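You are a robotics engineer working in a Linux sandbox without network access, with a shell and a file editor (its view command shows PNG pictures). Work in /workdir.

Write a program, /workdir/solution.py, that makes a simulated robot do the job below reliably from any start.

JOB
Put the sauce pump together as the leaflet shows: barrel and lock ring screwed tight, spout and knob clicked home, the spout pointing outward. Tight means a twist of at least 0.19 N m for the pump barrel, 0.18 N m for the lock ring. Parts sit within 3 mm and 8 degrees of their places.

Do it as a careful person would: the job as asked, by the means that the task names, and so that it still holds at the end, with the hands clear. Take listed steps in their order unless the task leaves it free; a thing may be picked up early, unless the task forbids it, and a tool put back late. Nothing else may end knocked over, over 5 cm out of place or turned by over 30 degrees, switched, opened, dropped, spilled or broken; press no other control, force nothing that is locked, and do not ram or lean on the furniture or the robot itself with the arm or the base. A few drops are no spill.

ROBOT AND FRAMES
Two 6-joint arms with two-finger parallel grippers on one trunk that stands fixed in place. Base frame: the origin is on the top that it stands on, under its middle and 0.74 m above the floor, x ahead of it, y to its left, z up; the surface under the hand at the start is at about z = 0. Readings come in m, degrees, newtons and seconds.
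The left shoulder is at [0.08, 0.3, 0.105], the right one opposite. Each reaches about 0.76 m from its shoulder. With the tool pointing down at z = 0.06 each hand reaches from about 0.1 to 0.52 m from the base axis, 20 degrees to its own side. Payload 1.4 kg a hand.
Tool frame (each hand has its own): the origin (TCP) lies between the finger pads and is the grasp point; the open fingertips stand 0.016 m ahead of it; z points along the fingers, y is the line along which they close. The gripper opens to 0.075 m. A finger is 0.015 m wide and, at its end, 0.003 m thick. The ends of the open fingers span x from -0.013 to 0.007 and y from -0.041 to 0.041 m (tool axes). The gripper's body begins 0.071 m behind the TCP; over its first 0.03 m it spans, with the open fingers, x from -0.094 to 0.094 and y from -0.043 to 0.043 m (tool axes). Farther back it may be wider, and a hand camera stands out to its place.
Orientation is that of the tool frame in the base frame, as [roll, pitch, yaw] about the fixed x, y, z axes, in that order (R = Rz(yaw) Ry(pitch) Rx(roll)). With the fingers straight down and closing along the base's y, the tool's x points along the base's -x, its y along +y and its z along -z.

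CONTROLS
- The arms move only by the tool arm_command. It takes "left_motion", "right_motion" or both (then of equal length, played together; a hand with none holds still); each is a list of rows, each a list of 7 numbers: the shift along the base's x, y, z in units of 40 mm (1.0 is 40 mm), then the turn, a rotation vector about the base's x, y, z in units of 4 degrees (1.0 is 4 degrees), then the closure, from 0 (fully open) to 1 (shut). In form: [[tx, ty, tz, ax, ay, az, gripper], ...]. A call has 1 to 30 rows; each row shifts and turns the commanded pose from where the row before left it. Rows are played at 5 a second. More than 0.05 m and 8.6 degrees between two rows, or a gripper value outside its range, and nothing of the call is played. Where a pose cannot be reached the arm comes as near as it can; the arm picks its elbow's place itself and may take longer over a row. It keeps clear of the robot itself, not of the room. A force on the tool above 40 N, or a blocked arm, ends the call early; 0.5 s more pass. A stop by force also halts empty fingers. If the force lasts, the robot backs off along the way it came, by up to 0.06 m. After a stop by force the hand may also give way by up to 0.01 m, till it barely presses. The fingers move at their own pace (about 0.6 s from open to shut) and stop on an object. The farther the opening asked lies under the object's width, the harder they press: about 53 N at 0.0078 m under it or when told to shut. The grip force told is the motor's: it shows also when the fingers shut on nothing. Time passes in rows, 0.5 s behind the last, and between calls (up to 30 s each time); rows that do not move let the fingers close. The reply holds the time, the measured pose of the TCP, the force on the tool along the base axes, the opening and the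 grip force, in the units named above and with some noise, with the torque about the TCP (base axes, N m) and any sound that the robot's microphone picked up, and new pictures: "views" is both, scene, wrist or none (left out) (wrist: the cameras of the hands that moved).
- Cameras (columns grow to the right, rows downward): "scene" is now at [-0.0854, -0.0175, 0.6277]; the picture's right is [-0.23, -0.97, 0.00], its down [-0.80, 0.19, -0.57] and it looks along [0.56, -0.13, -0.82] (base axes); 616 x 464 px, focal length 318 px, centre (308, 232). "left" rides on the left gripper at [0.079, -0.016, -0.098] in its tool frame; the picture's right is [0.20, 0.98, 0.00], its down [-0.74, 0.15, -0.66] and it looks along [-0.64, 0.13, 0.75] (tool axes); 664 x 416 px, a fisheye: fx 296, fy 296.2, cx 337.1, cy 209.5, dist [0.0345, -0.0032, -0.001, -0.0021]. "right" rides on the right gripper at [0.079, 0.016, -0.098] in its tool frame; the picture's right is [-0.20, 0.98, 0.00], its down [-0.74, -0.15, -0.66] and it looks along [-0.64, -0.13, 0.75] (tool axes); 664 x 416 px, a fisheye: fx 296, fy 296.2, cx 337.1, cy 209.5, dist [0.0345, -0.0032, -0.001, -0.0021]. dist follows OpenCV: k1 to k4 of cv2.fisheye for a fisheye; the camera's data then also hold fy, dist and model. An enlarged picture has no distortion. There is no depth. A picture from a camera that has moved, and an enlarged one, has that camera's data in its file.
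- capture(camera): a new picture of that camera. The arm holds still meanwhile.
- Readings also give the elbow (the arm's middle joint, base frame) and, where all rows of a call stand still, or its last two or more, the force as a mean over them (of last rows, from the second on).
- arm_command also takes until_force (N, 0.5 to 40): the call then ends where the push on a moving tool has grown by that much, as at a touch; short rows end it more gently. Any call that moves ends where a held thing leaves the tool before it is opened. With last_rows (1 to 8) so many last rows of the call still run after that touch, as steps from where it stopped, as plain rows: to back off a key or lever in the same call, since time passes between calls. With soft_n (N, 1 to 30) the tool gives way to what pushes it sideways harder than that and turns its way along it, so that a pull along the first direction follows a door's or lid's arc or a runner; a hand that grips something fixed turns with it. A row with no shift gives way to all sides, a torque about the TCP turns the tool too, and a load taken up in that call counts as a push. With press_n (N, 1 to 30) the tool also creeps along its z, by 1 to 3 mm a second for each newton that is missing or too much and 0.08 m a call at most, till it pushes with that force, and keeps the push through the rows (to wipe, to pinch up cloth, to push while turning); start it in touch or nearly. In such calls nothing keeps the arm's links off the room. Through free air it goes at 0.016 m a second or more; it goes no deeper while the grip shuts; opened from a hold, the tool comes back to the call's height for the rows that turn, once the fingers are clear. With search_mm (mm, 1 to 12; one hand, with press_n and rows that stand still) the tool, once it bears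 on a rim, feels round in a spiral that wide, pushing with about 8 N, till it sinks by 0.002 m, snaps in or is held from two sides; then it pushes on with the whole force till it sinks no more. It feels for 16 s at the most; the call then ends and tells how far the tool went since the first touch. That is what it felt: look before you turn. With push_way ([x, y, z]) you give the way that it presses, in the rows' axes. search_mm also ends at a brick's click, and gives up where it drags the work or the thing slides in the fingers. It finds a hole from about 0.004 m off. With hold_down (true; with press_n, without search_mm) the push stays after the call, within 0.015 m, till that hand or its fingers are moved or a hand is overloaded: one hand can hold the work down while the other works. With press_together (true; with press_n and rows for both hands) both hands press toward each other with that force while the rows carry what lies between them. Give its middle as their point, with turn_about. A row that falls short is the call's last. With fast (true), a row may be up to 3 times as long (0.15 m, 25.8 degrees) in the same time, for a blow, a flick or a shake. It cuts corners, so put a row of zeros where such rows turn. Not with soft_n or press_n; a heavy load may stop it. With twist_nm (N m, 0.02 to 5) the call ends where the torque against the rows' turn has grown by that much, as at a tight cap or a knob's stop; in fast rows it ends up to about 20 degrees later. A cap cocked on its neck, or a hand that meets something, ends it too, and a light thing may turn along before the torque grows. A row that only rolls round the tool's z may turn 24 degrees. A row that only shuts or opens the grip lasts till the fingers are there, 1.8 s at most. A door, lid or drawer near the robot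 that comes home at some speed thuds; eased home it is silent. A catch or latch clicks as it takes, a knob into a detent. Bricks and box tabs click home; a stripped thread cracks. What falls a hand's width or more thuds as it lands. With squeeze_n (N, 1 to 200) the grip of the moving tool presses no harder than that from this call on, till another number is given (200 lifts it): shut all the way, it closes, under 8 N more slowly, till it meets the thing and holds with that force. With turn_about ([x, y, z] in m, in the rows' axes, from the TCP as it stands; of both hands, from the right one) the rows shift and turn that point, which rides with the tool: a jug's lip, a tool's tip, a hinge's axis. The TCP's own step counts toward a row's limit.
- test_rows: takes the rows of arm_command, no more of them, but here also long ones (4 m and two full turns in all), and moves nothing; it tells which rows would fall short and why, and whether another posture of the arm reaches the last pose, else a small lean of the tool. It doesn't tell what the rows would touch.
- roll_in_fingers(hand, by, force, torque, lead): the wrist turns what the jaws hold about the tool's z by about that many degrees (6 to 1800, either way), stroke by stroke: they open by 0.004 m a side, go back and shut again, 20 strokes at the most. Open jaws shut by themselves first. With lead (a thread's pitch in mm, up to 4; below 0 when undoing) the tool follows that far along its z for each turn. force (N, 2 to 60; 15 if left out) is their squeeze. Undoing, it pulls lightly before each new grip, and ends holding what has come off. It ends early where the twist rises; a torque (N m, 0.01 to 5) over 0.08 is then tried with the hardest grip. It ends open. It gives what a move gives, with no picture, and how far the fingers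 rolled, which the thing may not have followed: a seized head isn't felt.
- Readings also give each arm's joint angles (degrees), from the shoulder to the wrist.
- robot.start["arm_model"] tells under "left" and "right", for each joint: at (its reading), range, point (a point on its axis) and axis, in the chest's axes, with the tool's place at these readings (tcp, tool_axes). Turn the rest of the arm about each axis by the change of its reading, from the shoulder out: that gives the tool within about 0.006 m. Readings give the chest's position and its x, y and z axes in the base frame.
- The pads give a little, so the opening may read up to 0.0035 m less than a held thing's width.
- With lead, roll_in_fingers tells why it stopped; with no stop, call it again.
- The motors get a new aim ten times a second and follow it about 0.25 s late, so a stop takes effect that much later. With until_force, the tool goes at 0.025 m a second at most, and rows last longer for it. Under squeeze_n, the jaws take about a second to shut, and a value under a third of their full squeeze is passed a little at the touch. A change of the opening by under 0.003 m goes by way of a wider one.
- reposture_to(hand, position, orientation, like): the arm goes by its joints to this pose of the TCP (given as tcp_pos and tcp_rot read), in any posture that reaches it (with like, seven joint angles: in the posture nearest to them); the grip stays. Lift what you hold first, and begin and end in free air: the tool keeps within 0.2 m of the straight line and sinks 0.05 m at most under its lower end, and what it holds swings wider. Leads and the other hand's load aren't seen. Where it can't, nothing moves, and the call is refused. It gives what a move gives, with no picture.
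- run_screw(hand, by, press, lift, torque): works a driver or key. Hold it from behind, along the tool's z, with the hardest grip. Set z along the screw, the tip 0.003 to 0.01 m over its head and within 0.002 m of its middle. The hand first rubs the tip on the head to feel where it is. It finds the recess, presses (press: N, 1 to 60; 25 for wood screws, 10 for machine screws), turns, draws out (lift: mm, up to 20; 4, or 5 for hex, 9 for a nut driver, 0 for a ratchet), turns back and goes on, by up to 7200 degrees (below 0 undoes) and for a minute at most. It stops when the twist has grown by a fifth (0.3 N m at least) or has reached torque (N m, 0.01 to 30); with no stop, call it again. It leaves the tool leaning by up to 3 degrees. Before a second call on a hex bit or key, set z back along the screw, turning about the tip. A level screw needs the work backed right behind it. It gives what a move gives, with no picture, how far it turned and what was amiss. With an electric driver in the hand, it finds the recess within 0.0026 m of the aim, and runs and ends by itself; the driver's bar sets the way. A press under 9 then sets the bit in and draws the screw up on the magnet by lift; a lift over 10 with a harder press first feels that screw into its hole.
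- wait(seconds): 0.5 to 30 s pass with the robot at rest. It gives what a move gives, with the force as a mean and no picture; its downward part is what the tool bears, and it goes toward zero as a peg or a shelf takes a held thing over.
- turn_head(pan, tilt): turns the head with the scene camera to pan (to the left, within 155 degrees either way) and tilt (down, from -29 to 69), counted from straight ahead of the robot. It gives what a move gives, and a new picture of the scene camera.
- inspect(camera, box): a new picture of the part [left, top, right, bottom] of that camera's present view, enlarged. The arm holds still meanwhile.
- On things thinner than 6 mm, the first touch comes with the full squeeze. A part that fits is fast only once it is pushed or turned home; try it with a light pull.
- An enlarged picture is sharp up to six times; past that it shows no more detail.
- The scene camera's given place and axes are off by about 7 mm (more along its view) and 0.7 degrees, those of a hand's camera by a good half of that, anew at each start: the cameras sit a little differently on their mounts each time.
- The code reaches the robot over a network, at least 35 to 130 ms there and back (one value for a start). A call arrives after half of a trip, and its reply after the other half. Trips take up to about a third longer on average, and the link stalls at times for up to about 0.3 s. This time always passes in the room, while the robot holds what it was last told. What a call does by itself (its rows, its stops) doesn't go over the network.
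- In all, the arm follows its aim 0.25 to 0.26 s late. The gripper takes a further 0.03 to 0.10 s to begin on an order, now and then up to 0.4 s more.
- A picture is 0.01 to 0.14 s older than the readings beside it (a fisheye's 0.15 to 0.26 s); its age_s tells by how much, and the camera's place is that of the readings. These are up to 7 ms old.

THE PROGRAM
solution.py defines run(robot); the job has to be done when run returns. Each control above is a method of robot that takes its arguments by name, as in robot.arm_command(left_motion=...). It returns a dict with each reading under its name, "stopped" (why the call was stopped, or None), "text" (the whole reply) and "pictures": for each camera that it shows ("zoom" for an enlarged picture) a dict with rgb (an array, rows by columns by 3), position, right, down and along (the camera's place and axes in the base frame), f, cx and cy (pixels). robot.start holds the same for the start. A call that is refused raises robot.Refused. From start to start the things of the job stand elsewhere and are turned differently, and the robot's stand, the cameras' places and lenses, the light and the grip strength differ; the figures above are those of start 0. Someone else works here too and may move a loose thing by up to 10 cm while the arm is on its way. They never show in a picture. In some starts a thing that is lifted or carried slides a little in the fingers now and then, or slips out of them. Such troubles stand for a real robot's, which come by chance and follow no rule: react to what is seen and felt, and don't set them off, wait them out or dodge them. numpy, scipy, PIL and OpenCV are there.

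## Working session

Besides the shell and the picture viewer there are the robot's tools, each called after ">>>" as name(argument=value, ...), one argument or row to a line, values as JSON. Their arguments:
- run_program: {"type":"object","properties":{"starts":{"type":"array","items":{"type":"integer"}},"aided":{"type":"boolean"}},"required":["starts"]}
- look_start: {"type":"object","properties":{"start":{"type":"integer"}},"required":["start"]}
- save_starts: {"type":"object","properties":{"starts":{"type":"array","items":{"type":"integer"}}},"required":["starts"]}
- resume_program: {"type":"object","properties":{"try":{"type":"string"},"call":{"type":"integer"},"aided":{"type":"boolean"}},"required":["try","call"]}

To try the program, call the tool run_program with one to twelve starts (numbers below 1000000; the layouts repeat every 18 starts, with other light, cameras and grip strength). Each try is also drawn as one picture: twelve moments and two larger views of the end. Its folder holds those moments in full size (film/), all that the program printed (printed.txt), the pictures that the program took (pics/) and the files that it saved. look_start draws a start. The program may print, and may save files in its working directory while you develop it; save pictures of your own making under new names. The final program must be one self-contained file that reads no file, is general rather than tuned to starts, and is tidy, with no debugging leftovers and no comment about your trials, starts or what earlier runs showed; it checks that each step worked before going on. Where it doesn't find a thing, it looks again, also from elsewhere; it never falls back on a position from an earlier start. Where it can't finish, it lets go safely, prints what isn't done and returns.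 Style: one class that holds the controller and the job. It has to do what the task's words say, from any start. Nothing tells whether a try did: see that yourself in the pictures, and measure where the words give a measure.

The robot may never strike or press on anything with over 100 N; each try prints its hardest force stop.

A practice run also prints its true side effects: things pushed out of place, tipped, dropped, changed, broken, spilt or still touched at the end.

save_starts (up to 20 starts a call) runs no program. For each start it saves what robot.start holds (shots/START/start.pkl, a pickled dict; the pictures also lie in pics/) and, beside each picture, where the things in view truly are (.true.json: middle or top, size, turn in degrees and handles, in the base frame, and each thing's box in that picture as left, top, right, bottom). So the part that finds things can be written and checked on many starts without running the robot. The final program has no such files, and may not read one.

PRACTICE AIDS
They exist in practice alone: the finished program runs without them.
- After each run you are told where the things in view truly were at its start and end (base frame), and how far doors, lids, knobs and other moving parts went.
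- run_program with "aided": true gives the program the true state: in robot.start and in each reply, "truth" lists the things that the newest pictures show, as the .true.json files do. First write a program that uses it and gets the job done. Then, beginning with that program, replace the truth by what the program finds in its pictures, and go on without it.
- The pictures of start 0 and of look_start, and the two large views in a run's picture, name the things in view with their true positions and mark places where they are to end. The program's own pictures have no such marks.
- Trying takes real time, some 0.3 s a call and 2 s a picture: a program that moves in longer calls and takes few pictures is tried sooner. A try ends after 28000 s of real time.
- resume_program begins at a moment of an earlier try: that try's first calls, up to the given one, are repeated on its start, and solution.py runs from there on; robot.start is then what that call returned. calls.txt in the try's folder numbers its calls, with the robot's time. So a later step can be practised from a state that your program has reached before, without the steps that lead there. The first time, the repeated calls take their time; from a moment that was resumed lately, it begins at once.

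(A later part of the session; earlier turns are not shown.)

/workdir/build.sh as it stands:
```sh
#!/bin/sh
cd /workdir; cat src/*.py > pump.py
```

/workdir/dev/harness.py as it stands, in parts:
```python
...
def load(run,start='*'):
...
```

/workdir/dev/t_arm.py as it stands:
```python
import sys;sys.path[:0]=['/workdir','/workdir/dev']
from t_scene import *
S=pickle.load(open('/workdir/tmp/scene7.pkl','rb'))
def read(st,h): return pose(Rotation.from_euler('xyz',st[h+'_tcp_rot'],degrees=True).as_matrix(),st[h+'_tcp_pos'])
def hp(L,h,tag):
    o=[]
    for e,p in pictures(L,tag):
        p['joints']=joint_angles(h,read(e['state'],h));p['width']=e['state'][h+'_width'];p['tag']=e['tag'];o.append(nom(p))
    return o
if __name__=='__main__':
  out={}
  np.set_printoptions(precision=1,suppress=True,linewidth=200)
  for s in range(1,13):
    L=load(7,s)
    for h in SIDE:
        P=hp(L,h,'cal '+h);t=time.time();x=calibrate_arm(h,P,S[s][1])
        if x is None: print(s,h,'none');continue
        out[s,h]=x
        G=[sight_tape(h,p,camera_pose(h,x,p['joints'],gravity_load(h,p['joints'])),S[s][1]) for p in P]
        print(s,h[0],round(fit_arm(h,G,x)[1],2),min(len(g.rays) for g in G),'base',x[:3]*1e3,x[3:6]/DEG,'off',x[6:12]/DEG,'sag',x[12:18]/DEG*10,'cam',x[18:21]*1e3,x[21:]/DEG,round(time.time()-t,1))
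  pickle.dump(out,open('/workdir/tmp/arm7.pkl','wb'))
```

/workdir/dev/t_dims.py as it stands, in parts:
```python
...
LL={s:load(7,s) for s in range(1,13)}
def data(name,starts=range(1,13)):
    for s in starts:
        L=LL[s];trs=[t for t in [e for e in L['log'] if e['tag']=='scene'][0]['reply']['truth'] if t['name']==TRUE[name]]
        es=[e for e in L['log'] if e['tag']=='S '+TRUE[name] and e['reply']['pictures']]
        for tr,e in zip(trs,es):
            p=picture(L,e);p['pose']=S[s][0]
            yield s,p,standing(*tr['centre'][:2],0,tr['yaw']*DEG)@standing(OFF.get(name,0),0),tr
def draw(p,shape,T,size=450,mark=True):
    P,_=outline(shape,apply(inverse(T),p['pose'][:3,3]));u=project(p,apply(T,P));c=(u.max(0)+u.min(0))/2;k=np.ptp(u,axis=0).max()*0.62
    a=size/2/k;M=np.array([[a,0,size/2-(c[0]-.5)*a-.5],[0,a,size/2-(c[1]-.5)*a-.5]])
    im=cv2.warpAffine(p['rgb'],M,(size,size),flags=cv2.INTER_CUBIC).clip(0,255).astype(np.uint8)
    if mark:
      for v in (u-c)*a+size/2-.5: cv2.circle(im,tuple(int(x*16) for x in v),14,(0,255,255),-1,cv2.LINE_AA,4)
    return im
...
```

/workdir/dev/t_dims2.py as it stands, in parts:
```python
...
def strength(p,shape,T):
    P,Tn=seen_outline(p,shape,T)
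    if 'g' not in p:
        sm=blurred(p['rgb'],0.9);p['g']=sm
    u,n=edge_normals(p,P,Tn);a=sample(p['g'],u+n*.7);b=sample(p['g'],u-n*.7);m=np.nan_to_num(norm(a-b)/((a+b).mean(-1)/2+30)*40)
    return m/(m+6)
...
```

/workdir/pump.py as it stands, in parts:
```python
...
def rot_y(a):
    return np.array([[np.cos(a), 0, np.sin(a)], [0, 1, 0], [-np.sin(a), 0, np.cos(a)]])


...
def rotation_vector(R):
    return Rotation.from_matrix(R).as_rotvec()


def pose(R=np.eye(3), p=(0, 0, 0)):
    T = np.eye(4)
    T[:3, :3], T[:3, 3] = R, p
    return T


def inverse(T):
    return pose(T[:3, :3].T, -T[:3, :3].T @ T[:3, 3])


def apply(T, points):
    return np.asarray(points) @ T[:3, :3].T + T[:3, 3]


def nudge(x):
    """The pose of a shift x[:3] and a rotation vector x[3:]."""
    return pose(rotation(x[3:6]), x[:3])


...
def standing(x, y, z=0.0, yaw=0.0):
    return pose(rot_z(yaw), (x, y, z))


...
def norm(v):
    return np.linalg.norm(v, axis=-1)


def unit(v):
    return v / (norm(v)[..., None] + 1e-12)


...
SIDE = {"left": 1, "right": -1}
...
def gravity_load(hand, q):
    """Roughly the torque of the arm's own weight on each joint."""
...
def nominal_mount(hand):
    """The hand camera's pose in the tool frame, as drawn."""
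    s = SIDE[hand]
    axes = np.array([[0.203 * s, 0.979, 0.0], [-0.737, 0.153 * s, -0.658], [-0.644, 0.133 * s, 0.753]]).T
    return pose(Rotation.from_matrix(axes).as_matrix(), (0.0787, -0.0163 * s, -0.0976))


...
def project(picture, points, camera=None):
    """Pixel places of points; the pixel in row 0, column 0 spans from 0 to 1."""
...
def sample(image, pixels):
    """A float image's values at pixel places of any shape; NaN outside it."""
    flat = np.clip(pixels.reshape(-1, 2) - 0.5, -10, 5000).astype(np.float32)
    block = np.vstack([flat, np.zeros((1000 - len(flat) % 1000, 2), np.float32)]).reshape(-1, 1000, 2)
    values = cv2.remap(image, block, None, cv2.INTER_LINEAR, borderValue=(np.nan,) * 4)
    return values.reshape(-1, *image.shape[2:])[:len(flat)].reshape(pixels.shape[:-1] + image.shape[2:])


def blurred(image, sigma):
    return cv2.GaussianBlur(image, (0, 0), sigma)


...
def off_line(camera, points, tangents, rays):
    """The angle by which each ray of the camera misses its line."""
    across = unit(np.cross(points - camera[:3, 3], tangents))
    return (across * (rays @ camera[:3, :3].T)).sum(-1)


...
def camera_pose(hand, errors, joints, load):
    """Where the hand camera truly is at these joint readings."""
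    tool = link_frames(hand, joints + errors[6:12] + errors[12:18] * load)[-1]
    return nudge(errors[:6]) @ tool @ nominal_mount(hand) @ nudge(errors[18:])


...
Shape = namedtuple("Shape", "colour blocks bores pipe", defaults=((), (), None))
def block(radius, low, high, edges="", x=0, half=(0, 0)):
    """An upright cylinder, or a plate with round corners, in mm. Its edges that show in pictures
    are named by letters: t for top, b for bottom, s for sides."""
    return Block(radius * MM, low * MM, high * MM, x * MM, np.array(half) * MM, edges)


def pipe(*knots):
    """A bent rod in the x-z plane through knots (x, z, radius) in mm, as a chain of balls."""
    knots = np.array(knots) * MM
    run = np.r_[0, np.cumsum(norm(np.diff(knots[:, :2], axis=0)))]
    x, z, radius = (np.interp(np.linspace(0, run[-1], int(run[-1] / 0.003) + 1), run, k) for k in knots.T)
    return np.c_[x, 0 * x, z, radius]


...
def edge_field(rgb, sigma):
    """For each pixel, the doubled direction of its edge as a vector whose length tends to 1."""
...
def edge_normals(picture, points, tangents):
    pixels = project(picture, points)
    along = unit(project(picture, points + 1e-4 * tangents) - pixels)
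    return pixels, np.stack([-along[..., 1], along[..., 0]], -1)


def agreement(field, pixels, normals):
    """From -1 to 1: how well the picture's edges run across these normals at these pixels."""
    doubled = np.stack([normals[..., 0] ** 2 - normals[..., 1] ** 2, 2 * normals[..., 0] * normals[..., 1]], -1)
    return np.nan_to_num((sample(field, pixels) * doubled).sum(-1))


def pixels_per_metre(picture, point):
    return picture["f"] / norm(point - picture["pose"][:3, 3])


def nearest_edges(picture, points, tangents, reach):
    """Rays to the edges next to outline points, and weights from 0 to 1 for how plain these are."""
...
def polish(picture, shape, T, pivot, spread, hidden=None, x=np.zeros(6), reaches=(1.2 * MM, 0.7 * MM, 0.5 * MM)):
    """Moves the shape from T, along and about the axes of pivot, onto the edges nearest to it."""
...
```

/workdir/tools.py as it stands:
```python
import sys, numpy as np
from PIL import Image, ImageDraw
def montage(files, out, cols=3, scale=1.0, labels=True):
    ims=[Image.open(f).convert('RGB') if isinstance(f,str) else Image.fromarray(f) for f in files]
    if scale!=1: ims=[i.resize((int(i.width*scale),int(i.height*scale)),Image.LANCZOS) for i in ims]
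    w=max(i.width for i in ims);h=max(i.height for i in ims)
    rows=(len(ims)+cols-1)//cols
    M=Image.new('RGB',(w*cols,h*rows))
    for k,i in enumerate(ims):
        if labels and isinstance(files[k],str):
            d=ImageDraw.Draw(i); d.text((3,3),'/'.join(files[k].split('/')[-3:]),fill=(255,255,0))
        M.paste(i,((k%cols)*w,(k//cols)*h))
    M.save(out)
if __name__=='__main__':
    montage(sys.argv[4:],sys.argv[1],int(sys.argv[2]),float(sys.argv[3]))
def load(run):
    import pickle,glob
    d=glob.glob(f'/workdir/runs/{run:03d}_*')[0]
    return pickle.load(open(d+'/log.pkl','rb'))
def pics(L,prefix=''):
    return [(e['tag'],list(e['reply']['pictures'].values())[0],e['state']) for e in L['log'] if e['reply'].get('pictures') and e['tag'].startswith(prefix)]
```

View /workdir/tmp/dims_foot.png

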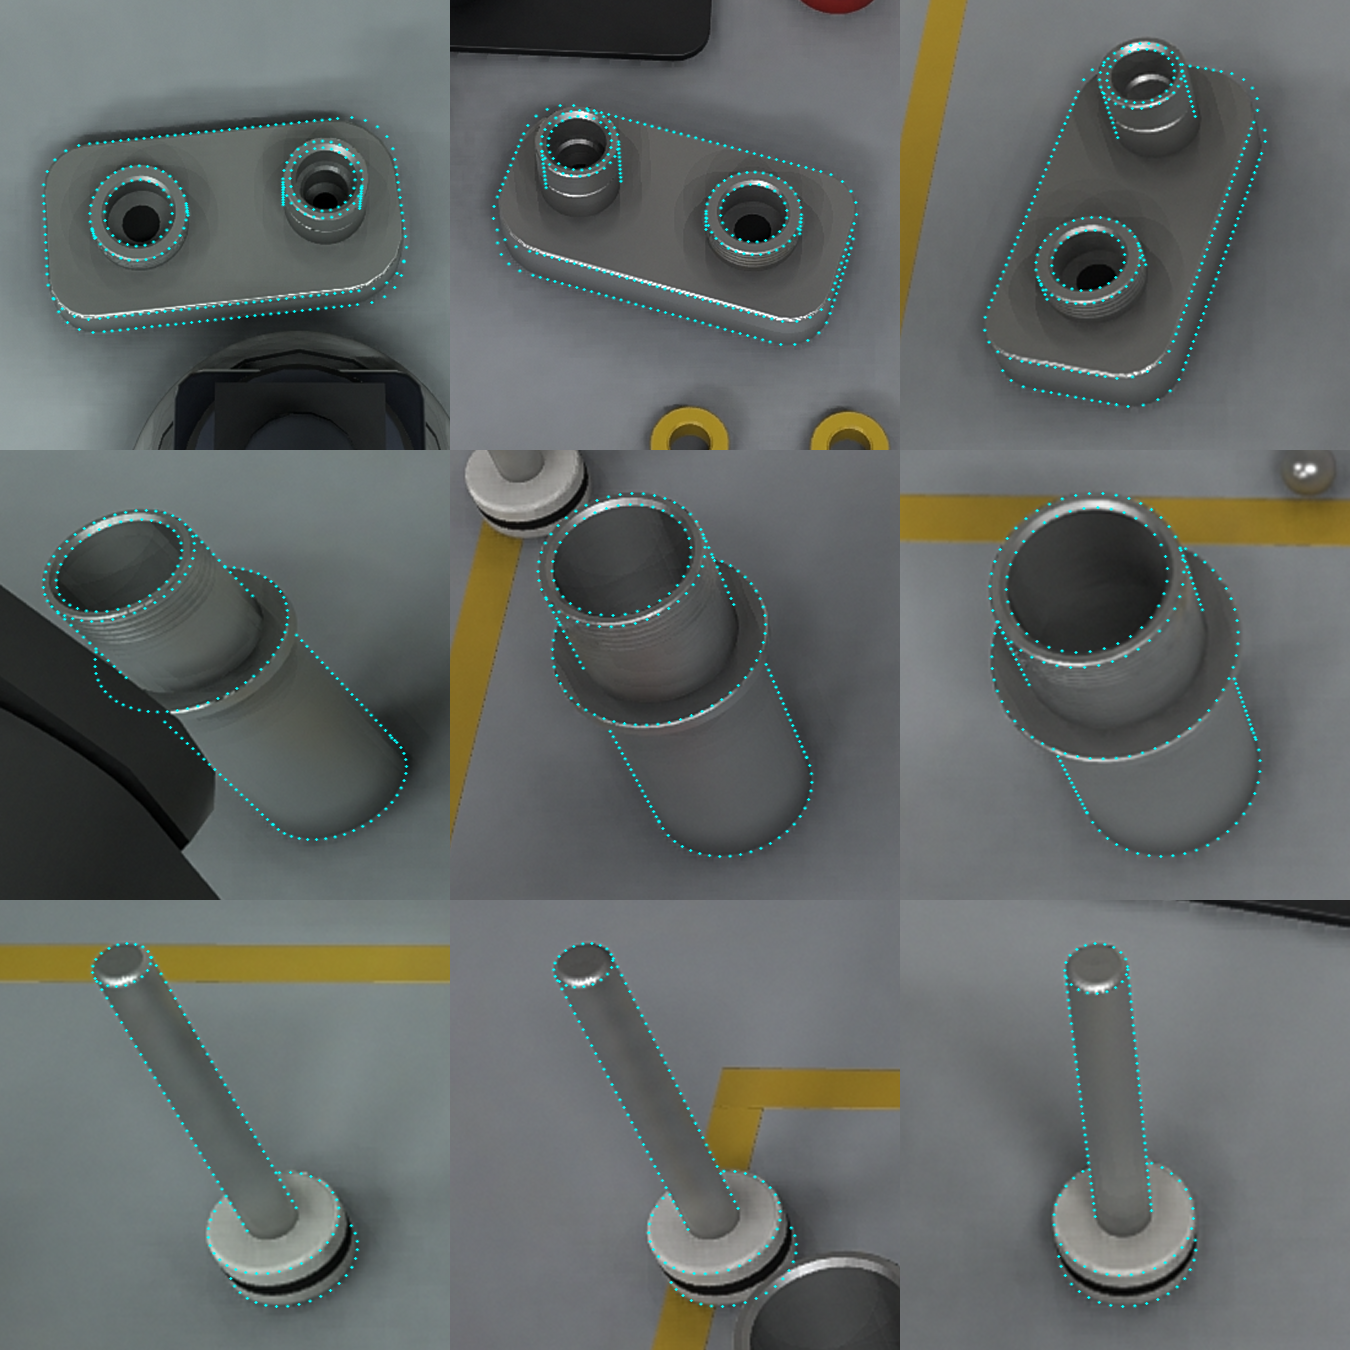

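```bash
cd /workdir && rm -f tmp/a.png && python3 - <<'E'
import sys;sys.path[:0]=['/workdir','/workdir/dev']
from t_dims import *
A=pickle.load(open('tmp/arm7.pkl','rb'))
c=[]
for s,p,T,tr in data('spout'):
    V=[p]
    for h in SIDE:
        for q in hp(LL[s],h,'cal '+h)+hp(LL[s],h,'tips '+h):
            q['pose']=camera_pose(h,A[s,h],q['joints'],gravity_load(h,q['joints']));V.append(q)
    for q in V:
        m=apply(T,[0.02,0,0.09]);d=q['pose'][:3,3]-m;u=project(q,apply(T,[[0,0,0.03],[0.06,0,0.13],[0,0,0.13]]))
        if (u>20).all() and (u<np.array(q['rgb'].shape[1::-1])-20).all() and not('dist' in q and (u[:,1]>170).any()): c.append((abs(unit(d)@T[:3,1])**2*pixels_per_metre(q,m),s,q,T))
c.sort(key=lambda x:-x[0]);ims=[]
for sc,s,q,T in c[:6]:
    X,Z=np.meshgrid(np.arange(-30,80,.25),np.arange(145,-5,-.25))
    im=np.nan_to_num(sample(q['rgb'],project(q,apply(T,np.dstack([X,0*X,Z])*MM)))).astype(np.uint8)
    for v in range(-20,80,10): cv2.line(im,(4*(v+30),0),(4*(v+30),600),(0,255,255) if v==0 else (0,90,90),1)
    for v in range(0,145,10): cv2.line(im,(0,4*(145-v)),(440,4*(145-v)),(0,255,255) if v%50==0 else (0,90,90),1)
    ims.append(im);print(sc,s,q['f'])
montage(ims,'tmp/a.png',3,1)
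E
```

```text
822.7894893674746 7 807.3
820.8393151461923 7 808.1
631.1787779229537 10 806.8
630.851963862396 10 807.3
582.2452873675337 3 808.6
580.3774391836363 3 808.1
```

View /workdir/tmp/a.png

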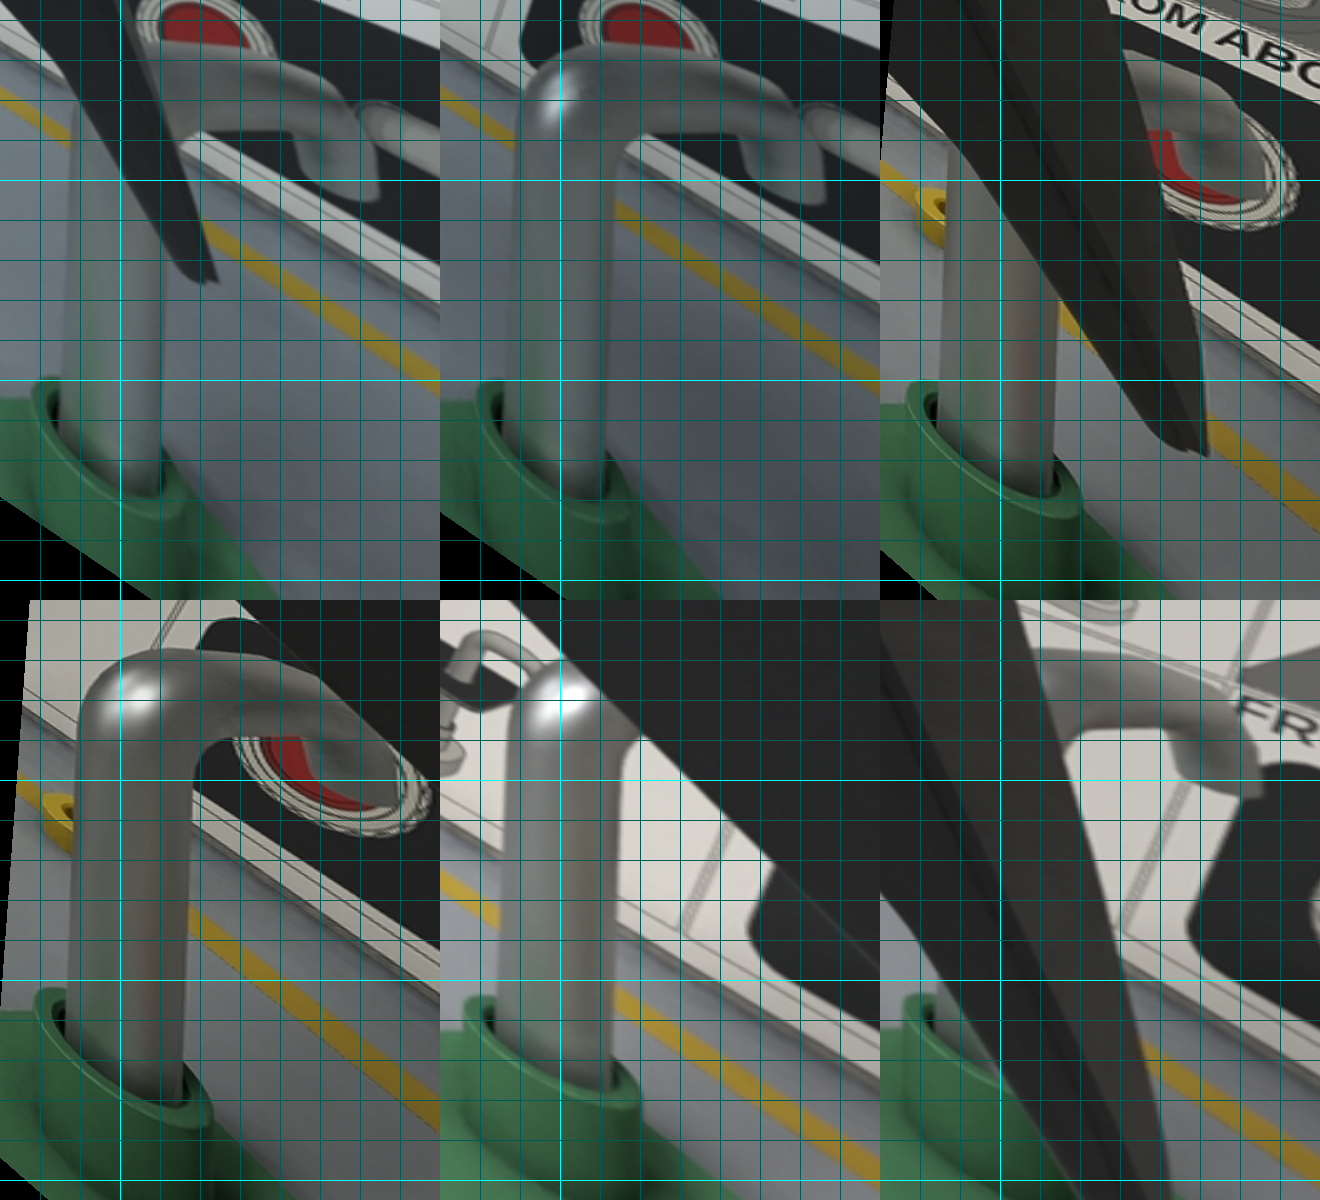

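```bash
cd /workdir && cat > dev/t_dims3.py <<'E'
import sys;sys.path[:0]=['/workdir','/workdir/dev']
from t_dims2 import *
import json
A=pickle.load(open('/workdir/tmp/arm7.pkl','rb'))
def views(s,p,pts):
    V=[p]
    for h in SIDE:
        for q in hp(LL[s],h,'tips '+h)[:1]:
            q['pose']=camera_pose(h,A[s,h],q['joints'],gravity_load(h,q['joints']));u=project(q,pts)
            if (u>20).all() and (u<640).all():V.append(q)
    return V
def opt(f,par,D,spread,steps=(1.5,1,0.5,0.3)):
    for st in steps:
        sh=f(**par);W=[]
        for V,T in D:
            for p in V: W.append((p,T@nudge(polish(p,sh,T,T,spread))))
        for k in par:
            c=par[k]+np.linspace(-1,1,7)*st
            sc=[np.mean(np.concatenate([strength(p,f(**{**par,k:v}),T) for p,T in W])) for v in c];par[k]=round(float(c[np.argmax(sc)]),2)
        print(par,max(sc),np.mean([(inverse(T0)@T)[:3,3] for (p,T),T0 in zip(W,[T for V,T in D for p in V])],0)*1e3,flush=True)
    return [draw(p,f(**par),T) for p,T in W]
if sys.argv[1]=='spout':
    f=lambda r=9,z1=104,x2=3,z2=114,r2=8.8,x3=12,z3=120,r3=8.5,x4=30,z4=120,r4=7.5,x5=46,z5=117,r5=7,x6=53,z6=111,r6=6.5,x7=56,z7=102,r7=6:Shape('steel',pipe=pipe((0,33,r),(0,z1,r),(x2,z2,r2),(x3,z3,r3),(x4,z4,r4),(x5,z5,r5),(x6,z6,r6),(x7,z7,r7)))
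    D=[]
    for s,p,T,tr in data('spout'):
        T=standing(*tr['centre'][:2],0.0685,tr['yaw']*DEG)@pose(rot_y(2*DEG))@standing(-.026,0,-.0645);D.append((views(s,p,apply(T,[[0,0,.1]])),T))
    sp=np.array([.4e-3,.4e-3,1e-6,.004,.004,.02])
else:
    f=lambda r=12.5,h=33.3,ri=10.3,H=4,R=4,x1=20:Shape('green',[block(r,H,h,'ts'),block(R,0,H,'tb',x1-85,(85-R,30-R))],[block(ri,6,h,'t')])
    D=[]
    for s,p,T,tr in data('spout'):
        T=standing(*tr['centre'][:2],0,tr['yaw']*DEG)@standing(-.028,0);D.append((views(s,p,apply(T,[[0,0,.03]])),T))
    sp=np.array([1e-3,1e-3,1e-6,1e-6,1e-6,.03])
par={k:v.default for k,v in inspect.signature(f).parameters.items()}
ims=opt(f,par,D,sp);montage(ims[:12],f'/workdir/tmp/dims_{sys.argv[1]}.png',4,0.9)
E
python3 dev/t_dims3.py spout & python3 dev/t_dims3.py stand;python3 dev/t_dims2.py gasket; wait; python3 - <<'E'
import json,glob
for s in (1,4,9):
  d=json.load(open(f'/workdir/shots/{s}/pics/000_scene.true.json'));d=d if isinstance(d,list) else d[list(d)[0]]
  print([(t['name'],t.get('centre'),t['size'],t.get('yaw')) for t in d if t['name'] in('drying block','spout tube')])
E
```

```text
{'r': 14.0, 'h': 33.3, 'ri': 10.3, 'H': 4.5, 'R': 5.5, 'x1': 21.5} 0.34886566 [-0.34  -0.113  0.   ]
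{'r': 14.0, 'h': 33.3, 'ri': 10.63, 'H': 5.5, 'R': 5.5, 'x1': 22.5} 0.37407735 [-0.205  0.264  0.   ]
{'r': 9.0, 'z1': 105.0, 'x2': 4.0, 'z2': 113.5, 'r2': 8.8, 'x3': 13.0, 'z3': 120.0, 'r3': 9.0, 'x4': 31.5, 'z4': 120.0, 'r4': 8.0, 'x5': 45.0, 'z5': 117.0, 'r5': 7.0, 'x6': 53.0, 'z6': 111.5, 'r6': 6.5, 'x7': 56.0, 'z7': 102.0, 'r7': 6.0} 0.4637397 [ 0.193  0.374 -0.   ]
{'r': 14.17, 'h': 32.97, 'ri': 10.63, 'H': 5.67, 'R': 6.0, 'x1': 22.83} 0.42756093 [0.293 0.28  0.   ]
{'r': 14.17, 'h': 32.67, 'ri': 10.63, 'H': 5.87, 'R': 6.0, 'x1': 22.83} 0.43354177 [0.356 0.321 0.   ]
{'r': 9.0, 'z1': 106.0, 'x2': 3.0, 'z2': 113.5, 'r2': 8.8, 'x3': 14.0, 'z3': 119.67, 'r3': 9.0, 'x4': 32.5, 'z4': 119.67, 'r4': 8.33, 'x5': 45.33, 'z5': 116.67, 'r5': 7.0, 'x6': 52.33, 'z6': 111.5, 'r6': 6.83, 'x7': 55.33, 'z7': 102.0, 'r7': 6.33} 0.49489424 [-0.513  0.06  -0.   ]
gasket {'r': 25.93, 'h': 6.71, 'ri': 19.0} off [0.084 0.045 0.   ] [0.247 0.349 0.   ] 0.7
{'r': 9.0, 'z1': 105.5, 'x2': 2.5, 'z2': 113.67, 'r2': 8.97, 'x3': 13.83, 'z3': 119.5, 'r3': 9.0, 'x4': 32.67, 'z4': 119.5, 'r4': 8.5, 'x5': 45.5, 'z5': 116.67, 'r5': 7.17, 'x6': 52.33, 'z6': 111.33, 'r6': 6.66, 'x7': 55.0, 'z7': 102.0, 'r7': 6.33} 0.50111264 [-0.403  0.114 -0.   ]
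{'r': 8.9, 'z1': 105.2, 'x2': 2.5, 'z2': 113.97, 'r2': 8.97, 'x3': 13.83, 'z3': 119.5, 'r3': 9.0, 'x4': 32.57, 'z4': 119.4, 'r4': 8.5, 'x5': 45.4, 'z5': 116.77, 'r5': 7.17, 'x6': 52.33, 'z6': 111.13, 'r6': 6.66, 'x7': 54.8, 'z7': 102.0, 'r7': 6.23} 0.50372523 [-0.329  0.112 -0.   ]Traceback (most recent call last):
  File "<stdin>", line 4, in <module>
TypeError: 'float' object is not iterable
```

View /workdir/tmp/dims_spout.png

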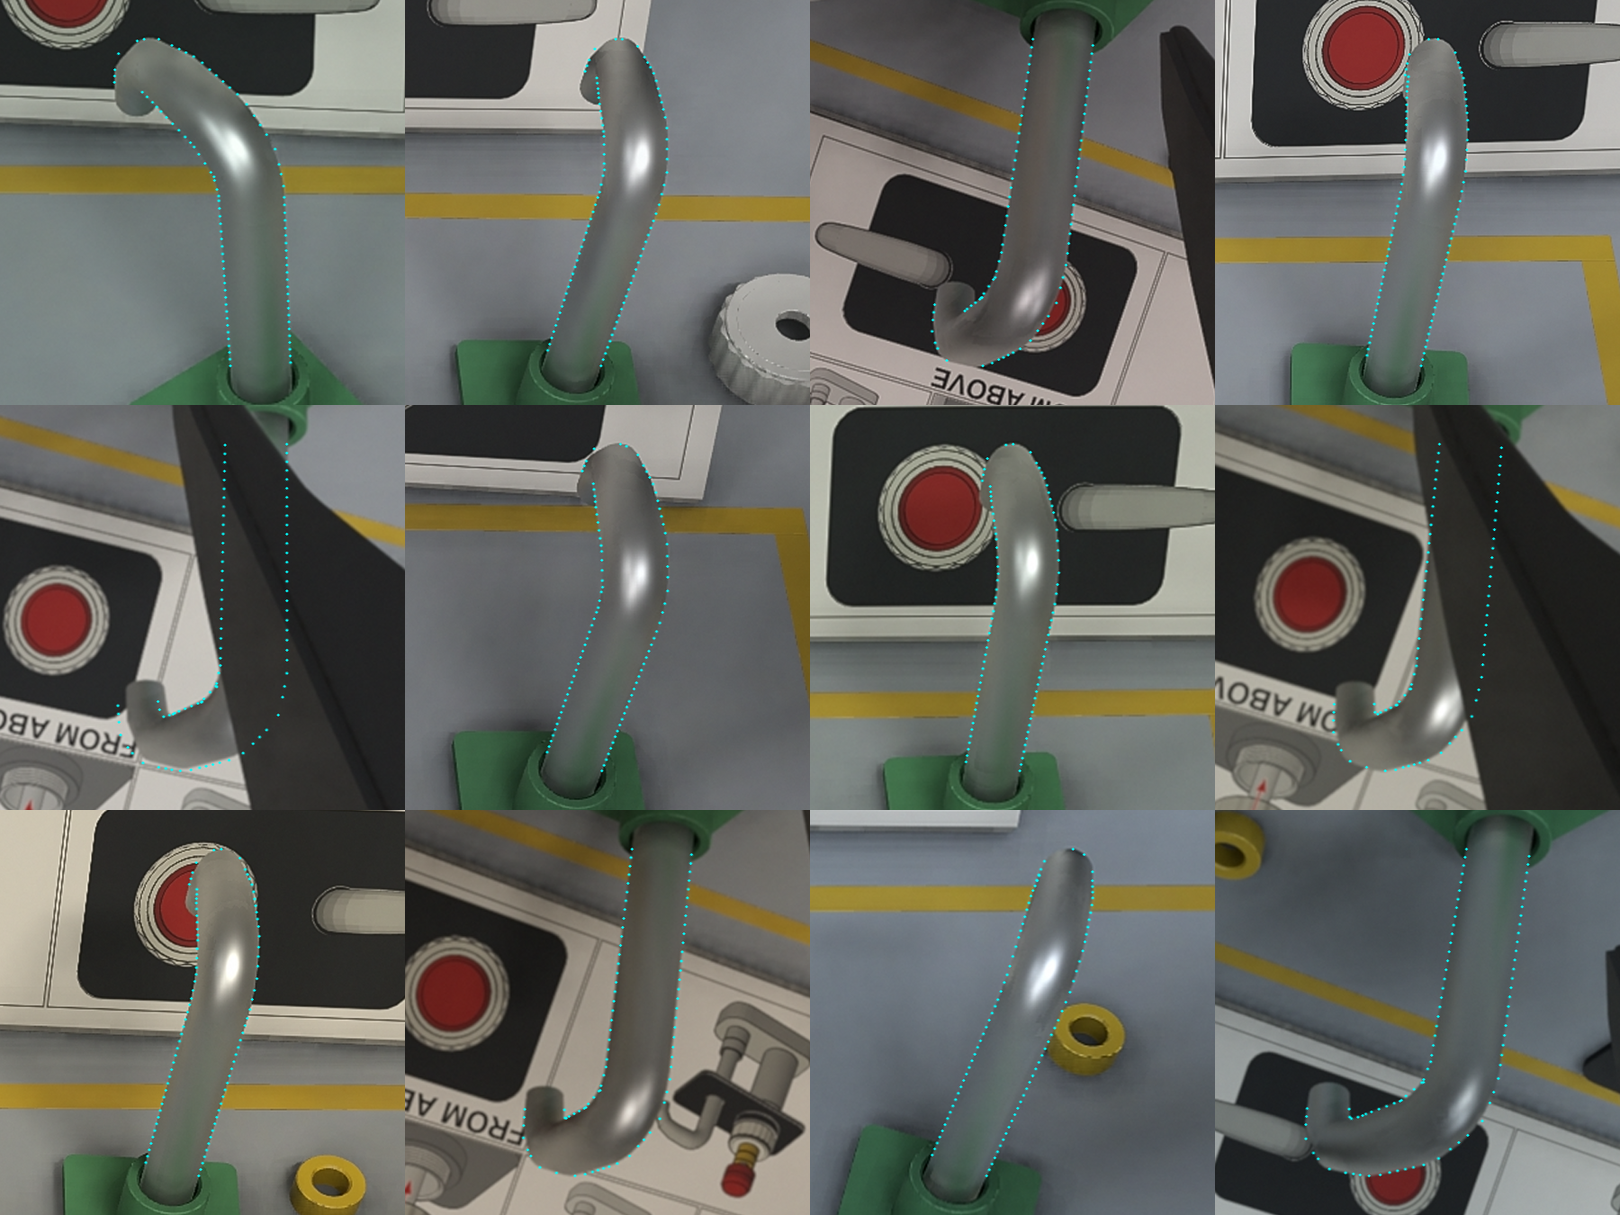

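```bash
cd /workdir && cat > src/35_parts.py <<'E'


# Each part stands on z = 0 with its main axis through the origin. Heights are those of the edges
# that show in pictures, which lie a little under a chamfered top.
SHAPES = {
    "foot": Shape("steel", [block(16, 0, 16.3, "tb", 26, (40, 12)), block(15, 16, 28.4, "ts"), block(12, 16, 43.2, "ts", 58)],
                  [block(10.4, 16, 28.4, "t"), block(9.8, 16, 43.2, "t", 58)]),
    "large ball": Shape("steel", pipe=pipe((0, 9.5, 9.5))),
    "small ball": Shape("steel", pipe=pipe((0, 6.5, 6.5))),
    "barrel": Shape("steel", [block(20, 0, 64, "bs"), block(25, 64, 67.5, "t"), block(18.5, 67, 99.1, "ts")],
                    [block(15.4, 0, 99.1, "t")]),
    "spring": Shape("steel", [block(14.2, 34, 35, "t"), block(14.2, 0.5, 1.5, "b")], [block(12.6, 0, 35, "t")]),
    "plunger": Shape("white", [block(14.8, 0.5, 12.4, "tb"), block(6, 12, 97.5, "ts")]),
    "gasket": Shape("red", [block(26, 0, 6.8, "tbs")], [block(19, 0, 6.8, "tb")]),
    "lid": Shape("black", [block(12, 0, 3, "tb", 25, (58, 28)), block(25, 3, 13.3, "t")],
                 [block(19, 0, 13.3, "tb"), block(9.9, 0, 3, "tb", 58)]),
    "ring": Shape("white", [block(24, 0.5, 18.3, "tbs")], [block(6.4, 0, 18.3, "t")]),
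    "collar": Shape("yellow", [block(11.9, 0.3, 9.3, "tbs")], [block(6.4, 0.3, 9.3, "tb")]),
    "knob": Shape("red", [block(16.6, 0, 5, "b"), block(16.9, 5, 16.3, "s"), block(14.3, 16, 21.7, "t")]),
    "stand": Shape("green", [block(14.1, 5, 32.8, "ts"), block(6, 0, 5.8, "tb", -62, (79, 24))], [block(10.6, 5, 32.8, "t")]),
    "spout": Shape("steel", [block(9, 0, 105, "bs")], pipe=pipe((0, 105, 9), (2.5, 114, 9), (13.8, 119.5, 9), (32.6, 119.4, 8.5),
                                                                (45.4, 116.8, 7.2), (52.3, 111.1, 6.7), (54.8, 102, 6.2))),
}
E
./build.sh; rm -f tmp/a.png; python3 - <<'E'
import sys;sys.path[:0]=['/workdir','/workdir/dev']
from t_dims import *
A=pickle.load(open('tmp/arm7.pkl','rb'))
C={}
for s in range(1,13):
    for h in SIDE:
        P=hp(LL[s],h,'cal '+h);C[s,h]=dict(P[0],rgb=np.percentile([p['rgb'] for p in P],85,axis=0).astype(np.float32),width=np.mean([p['width'] for p in P]))
pickle.dump(C,open('tmp/comp7.pkl','wb'))
ims=[]
for k in ((1,'left'),(2,'right'),(3,'left'),(4,'right')):
    p=C[k];p['pose']=nominal_mount(k[1]);im=cv2.resize(p['rgb'][90:290,200:480],None,fx=3,fy=3,interpolation=cv2.INTER_CUBIC).clip(0,255).astype(np.uint8)
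    for sg in(-1,1):
        u=(project(p,np.array([[-.013,.0375,.016],[.007,.0375,.016],[.007,.0405,.016],[.007,.045,-.009]])*[1,sg,1])-[200,90])*3
        cv2.polylines(im,[u.astype(np.int32)],False,(0,255,255),1)
    ims.append(im);print(p['width'])
montage(ims,'tmp/a.png',2,1)
E
```

```text
0.07520000000000002
0.07489999999999998
0.07499999999999998
0.07489999999999998
```

View /workdir/tmp/a.png

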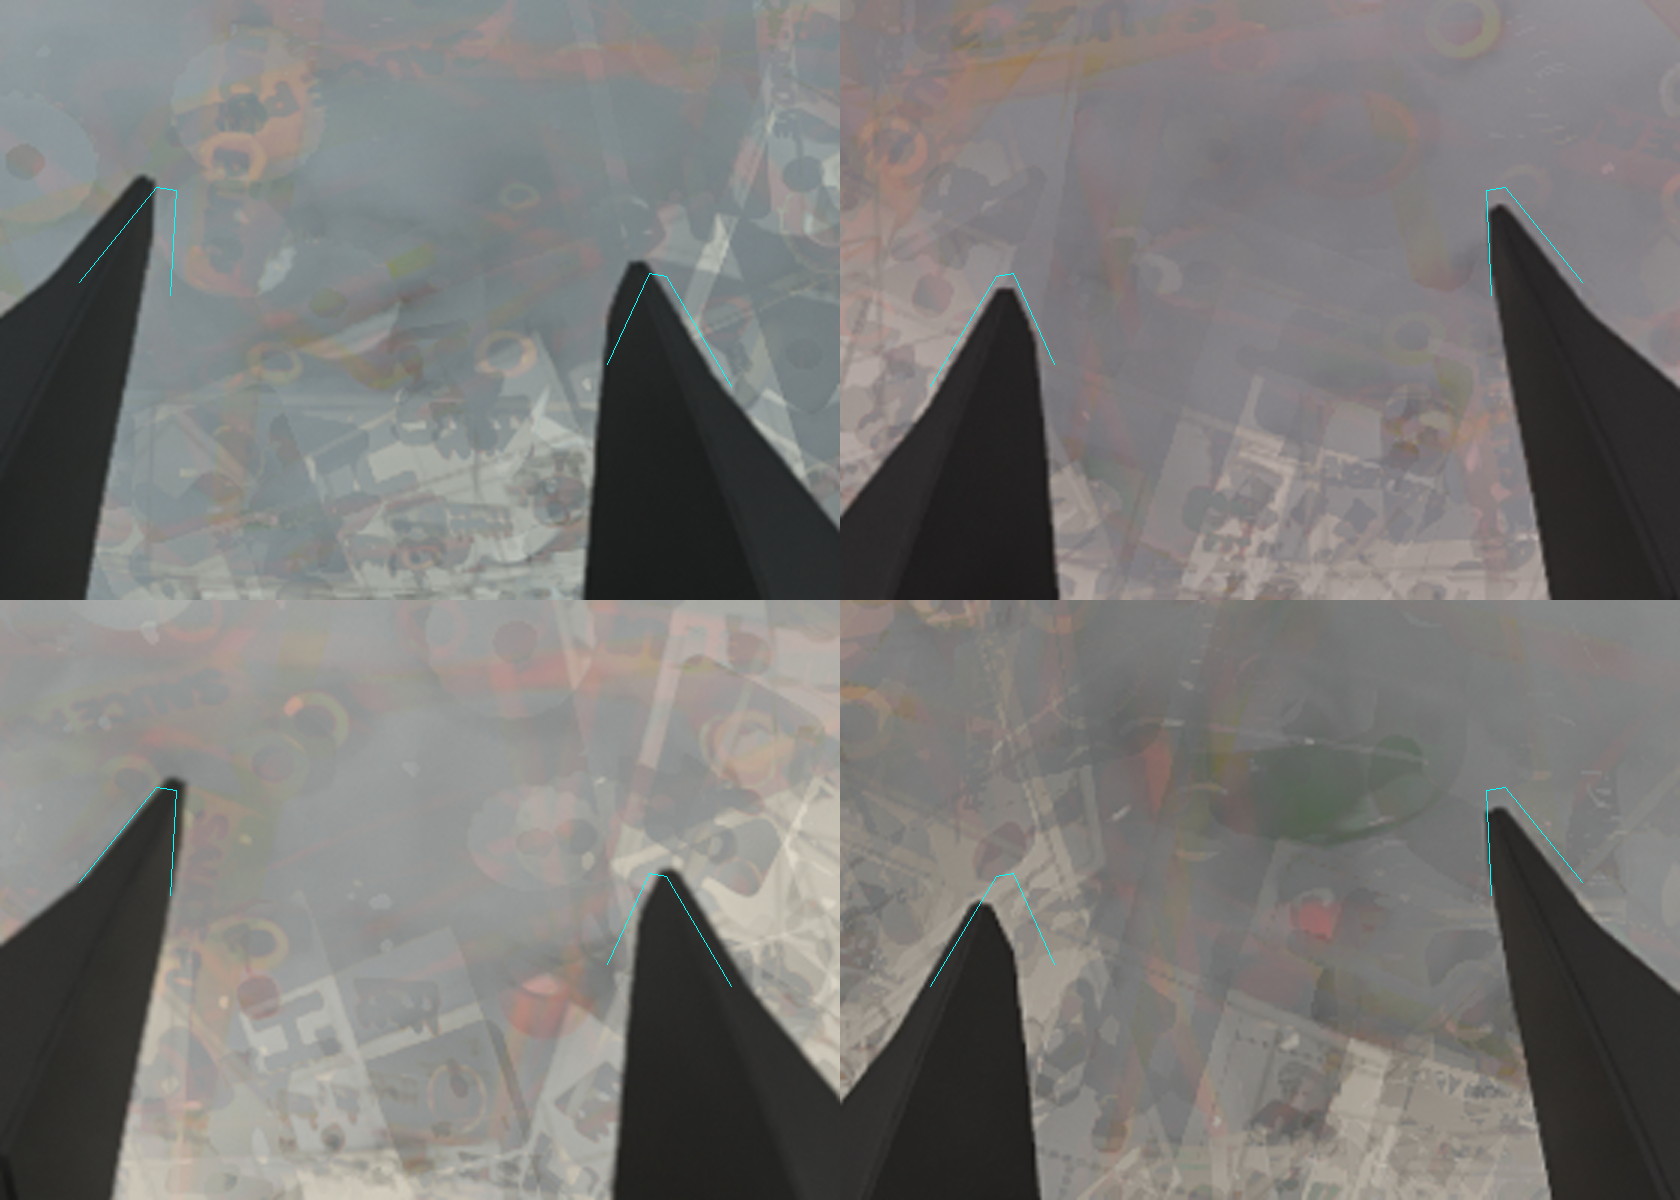

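```bash
cd /workdir && cat > dev/t_finger.py <<'E'
import sys;sys.path[:0]=['/workdir','/workdir/dev']
from t_dims import *
C=pickle.load(open('/workdir/tmp/comp7.pkl','rb'));A=pickle.load(open('/workdir/tmp/arm7.pkl','rb'))
def knots(k): return np.array([[k[0],0,-20],[k[1],0,0],[k[2],0,k[3]],[k[4],0,k[3]],[k[4],k[5],k[3]],[k[4]+k[9],k[6],k[7]],[k[4]+k[9],k[8],-30]])*MM
N=[10,8,6,2,12,10]
def line(k,w):
    K=knots(k);P=np.vstack([a+(b-a)*((np.arange(n)+.5)/n*.8+.1)[:,None] for a,b,n in zip(K,K[1:],N)])+[0,w/2,0];T=np.vstack([np.tile(unit(b-a),(n,1)) for a,b,n in zip(K,K[1:],N)])
    return np.vstack([P,P*[1,-1,1]]),np.vstack([T,T*[1,-1,1]])
k=np.array([-40,-20,-5,15,6,2,7,-10,16,0.]);X={}
for key,p in C.items():
    g=p['rgb'].mean(-1);lo=np.percentile(g[150:290,200:480],5);d=blurred((g<lo*.5+np.median(g[90:200,200:480])*.5).astype(np.float32),1)
    F=blurred(edge_field(np.dstack([d*100]*3),1),1.5);P,T=line(k,p['width']);p['pose']=nominal_mount(key[1]);_,n=edge_normals(p,P,T)
    G=np.array(list(product(np.arange(-14,15,1.)*MM,repeat=3)));sc=agreement(F,project(p,P[None]-G[:,None]),n).mean(1)-(norm(G)/.1)**2;X[key]=np.r_[G[sc.argmax()],0,0,0]
def cam(key,x): return nudge(x)@nominal_mount(key[1])
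keys=list(C)
for reach in (2,1.5,1,1,1):
    R={}
    for key,p in C.items():
        p['pose']=cam(key,X[key]);R[key]=nearest_edges(p,*line(k,p['width']),reach*MM)
    def res(z):
        k=z[:10]*1e3;o=[]
        for i,key in enumerate(keys):
            x=z[10+6*i:16+6*i];P,T=line(k,C[key]['width']);e=inverse(nominal_mount(key[1]))@cam(key,x)
            o+=[off_line(cam(key,x),P,T,R[key][0])*296*R[key][1],.2*e[:3,3]/.003,.2*x[3:]/.005]
        return np.concatenate(o+[[k[9]*.5]])
    f=least_squares(res,np.r_[k*MM,np.concatenate([X[q] for q in keys])],loss='soft_l1',f_scale=.3,x_scale=1e-3,max_nfev=6);k=f.x[:10]*1e3;X={q:f.x[10+6*i:16+6*i] for i,q in enumerate(keys)}
    print(k.round(1),np.median(abs(f.fun)))
np.set_printoptions(precision=1)
E=[]
for q in keys:
    e=inverse(nominal_mount(q[1]))@cam(q,X[q]);E.append(e[:3,3]*1e3);print(q,e[:3,3]*1e3,rotation_vector(e[:3,:3])/DEG,'arm',A[q][18:21]*1e3,A[q][21:]/DEG)
print(np.mean(E[::2],0),np.mean(E[1::2],0),np.std(E,0))
ims=[]
for q in keys[:4]:
    p=C[q];p['pose']=cam(q,X[q]);im=cv2.resize(p['rgb'][90:290,200:480],None,fx=3,fy=3,interpolation=cv2.INTER_CUBIC).clip(0,255).astype(np.uint8)
    for u in (project(p,line(k,p['width'])[0])-[200,90])*3-.5: cv2.circle(im,tuple(int(x*16) for x in u),14,(0,255,255),-1,cv2.LINE_AA,4)
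    ims.append(im)
montage(ims,'/workdir/tmp/a.png',2,1)
E
rm -f tmp/a.png; time python3 dev/t_finger.py
```

```text
[-39.7 -19.6  -5.   15.5   5.8   2.3   7.1 -10.1  15.5  -0.4] 0.3254658874642187
[-34.8 -19.3  -5.4  16.1   5.4   2.3   6.5 -11.7  14.1   1.1] 0.21322658690722024
[-32.2 -19.6  -5.7  16.3   5.2   2.4   6.8 -11.4  14.6   0.8] 0.16476087335784104
[-29.3 -16.1  -3.8  13.9   6.6   2.5   5.6 -16.5  11.2   2.9] 0.1079873965838466
[-29.5 -16.3  -4.   13.9   6.4   2.5   5.8 -16.1  11.6   2.7] 0.09820681751628128
(1, 'left') [ 4.   3.8 -0.6] [ 0.1 -0.4  0.1] arm [ 2.6  8.3 -4.7] [0.1 0.2 0.2]
(1, 'right') [-2.6 -5.6 -2.5] [0.7 0.4 0.6] arm [-2.4 -8.3 -0.5] [0.1 0.  0.3]
(2, 'left') [1.1 1.3 2.7] [ 0.1 -0.4 -0.2] arm [ 0.8  4.6 -1.4] [-0.2  0.1  0.1]
(2, 'right') [-2.3 -0.1 -0.5] [ 0.3  1.  -0.2] arm [ 0.6  0.4 -1.8] [ 0. -0.  0.]
(3, 'left') [0.3 3.3 0.5] [ 0.3 -0.8 -0.5] arm [-1.   4.5 -0.3] [ 0.2 -0.2 -0.1]
(3, 'right') [ 1.2 -0.5 -8.6] [0.2 0.5 0.4] arm [ 3.3 -0.2 -8.2] [-0.  -0.1 -0.1]
(4, 'left') [4.1 0.7 2.1] [ 0.9 -0.7 -0.4] arm [2.8 1.4 2.3] [ 0.7 -0.2 -0.4]
(4, 'right') [ 0.6 -2.2  5.9] [0.2 0.6 0.8] arm [1.3 0.7 2.9] [0.2 0.  0.1]
(5, 'left') [-0.  -1.   6.9] [-0.2 -1.  -0.1] arm [-1.8  1.2  4.3] [-0.5 -0.3 -0.1]
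(5, 'right') [-1.3 -0.1 -3. ] [0.3 0.8 0.2] arm [ 0.1  1.5 -5.5] [-0.1  0.1  0.2]
(6, 'left') [0.9 2.9 2.9] [-0.1 -0.9 -0.3] arm [-0.4  3.4  3.7] [-0.1 -0.2 -0.1]
(6, 'right') [-1.3  0.5  3.4] [0.  1.3 0.6] arm [0.7 3.  0.9] [-0.1  0.6  0.4]
(7, 'left') [ 5.3  0.8 -4.4] [ 0.6 -0.1  0.2] arm [ 4.   4.3 -8.4] [0.4 0.4 0.1]
(7, 'right') [-2.3 -0.4 -3.3] [ 0.3 -0.   0.1] arm [-1.1  0.4 -5.4] [-0.  -0.5 -0.2]
(8, 'left') [ 2.1 -1.6 -5.2] [ 0.4 -0.5 -0.1] arm [ 1.2  1.4 -8.9] [0.1 0.1 0.1]
(8, 'right') [-2.6  2.5  4.9] [ 0.1  0.6 -0. ] arm [-0.4  2.9  3.5] [-0.1 -0.1 -0. ]
(9, 'left') [ 3.8  1.5 -0.8] [ 0.2 -0.4  0.3] arm [ 2.8  1.  -1.7] [-0.1  0.1  0.1]
(9, 'right') [0.3 0.2 2.6] [0.4 0.9 0.7] arm [ 1.8  2.9 -0.9] [0.2 0.3 0.1]
(10, 'left') [-0.9  2.   1.8] [ 0.3 -0.8 -0.1] arm [-2.2  4.2 -0.3] [ 0.2 -0.2  0.1]
(10, 'right') [-2.  -1.3 -6.6] [0.2 0.6 0.5] arm [-0.2 -1.4 -6.1] [-0.1  0.   0.1]
(11, 'left') [-0.5  0.5 -6. ] [ 0.  -0.9 -0.3] arm [-1.6  1.7 -7.4] [-0.2 -0.2 -0.2]
(11, 'right') [1.  0.3 2. ] [0.3 0.5 0.2] arm [ 2.9  6.1 -5.7] [ 0.  -0.1 -0.1]
(12, 'left') [0.4 0.2 6. ] [-0.2 -0.6 -0.3] arm [-0.6  3.8  2.2] [-0.3 -0.1  0.1]
(12, 'right') [ 0.3 -1.3 -2.6] [ 0.5  0.9 -0.2] arm [ 2.7  1.6 -6.3] [ 0.  -0.  -0.1]
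[1.7 1.2 0.5] [-0.9 -0.7 -0.7] [2.2 2.  4.2]
real	0m35.469s
user	0m36.336s
sys	0m1.473s
```

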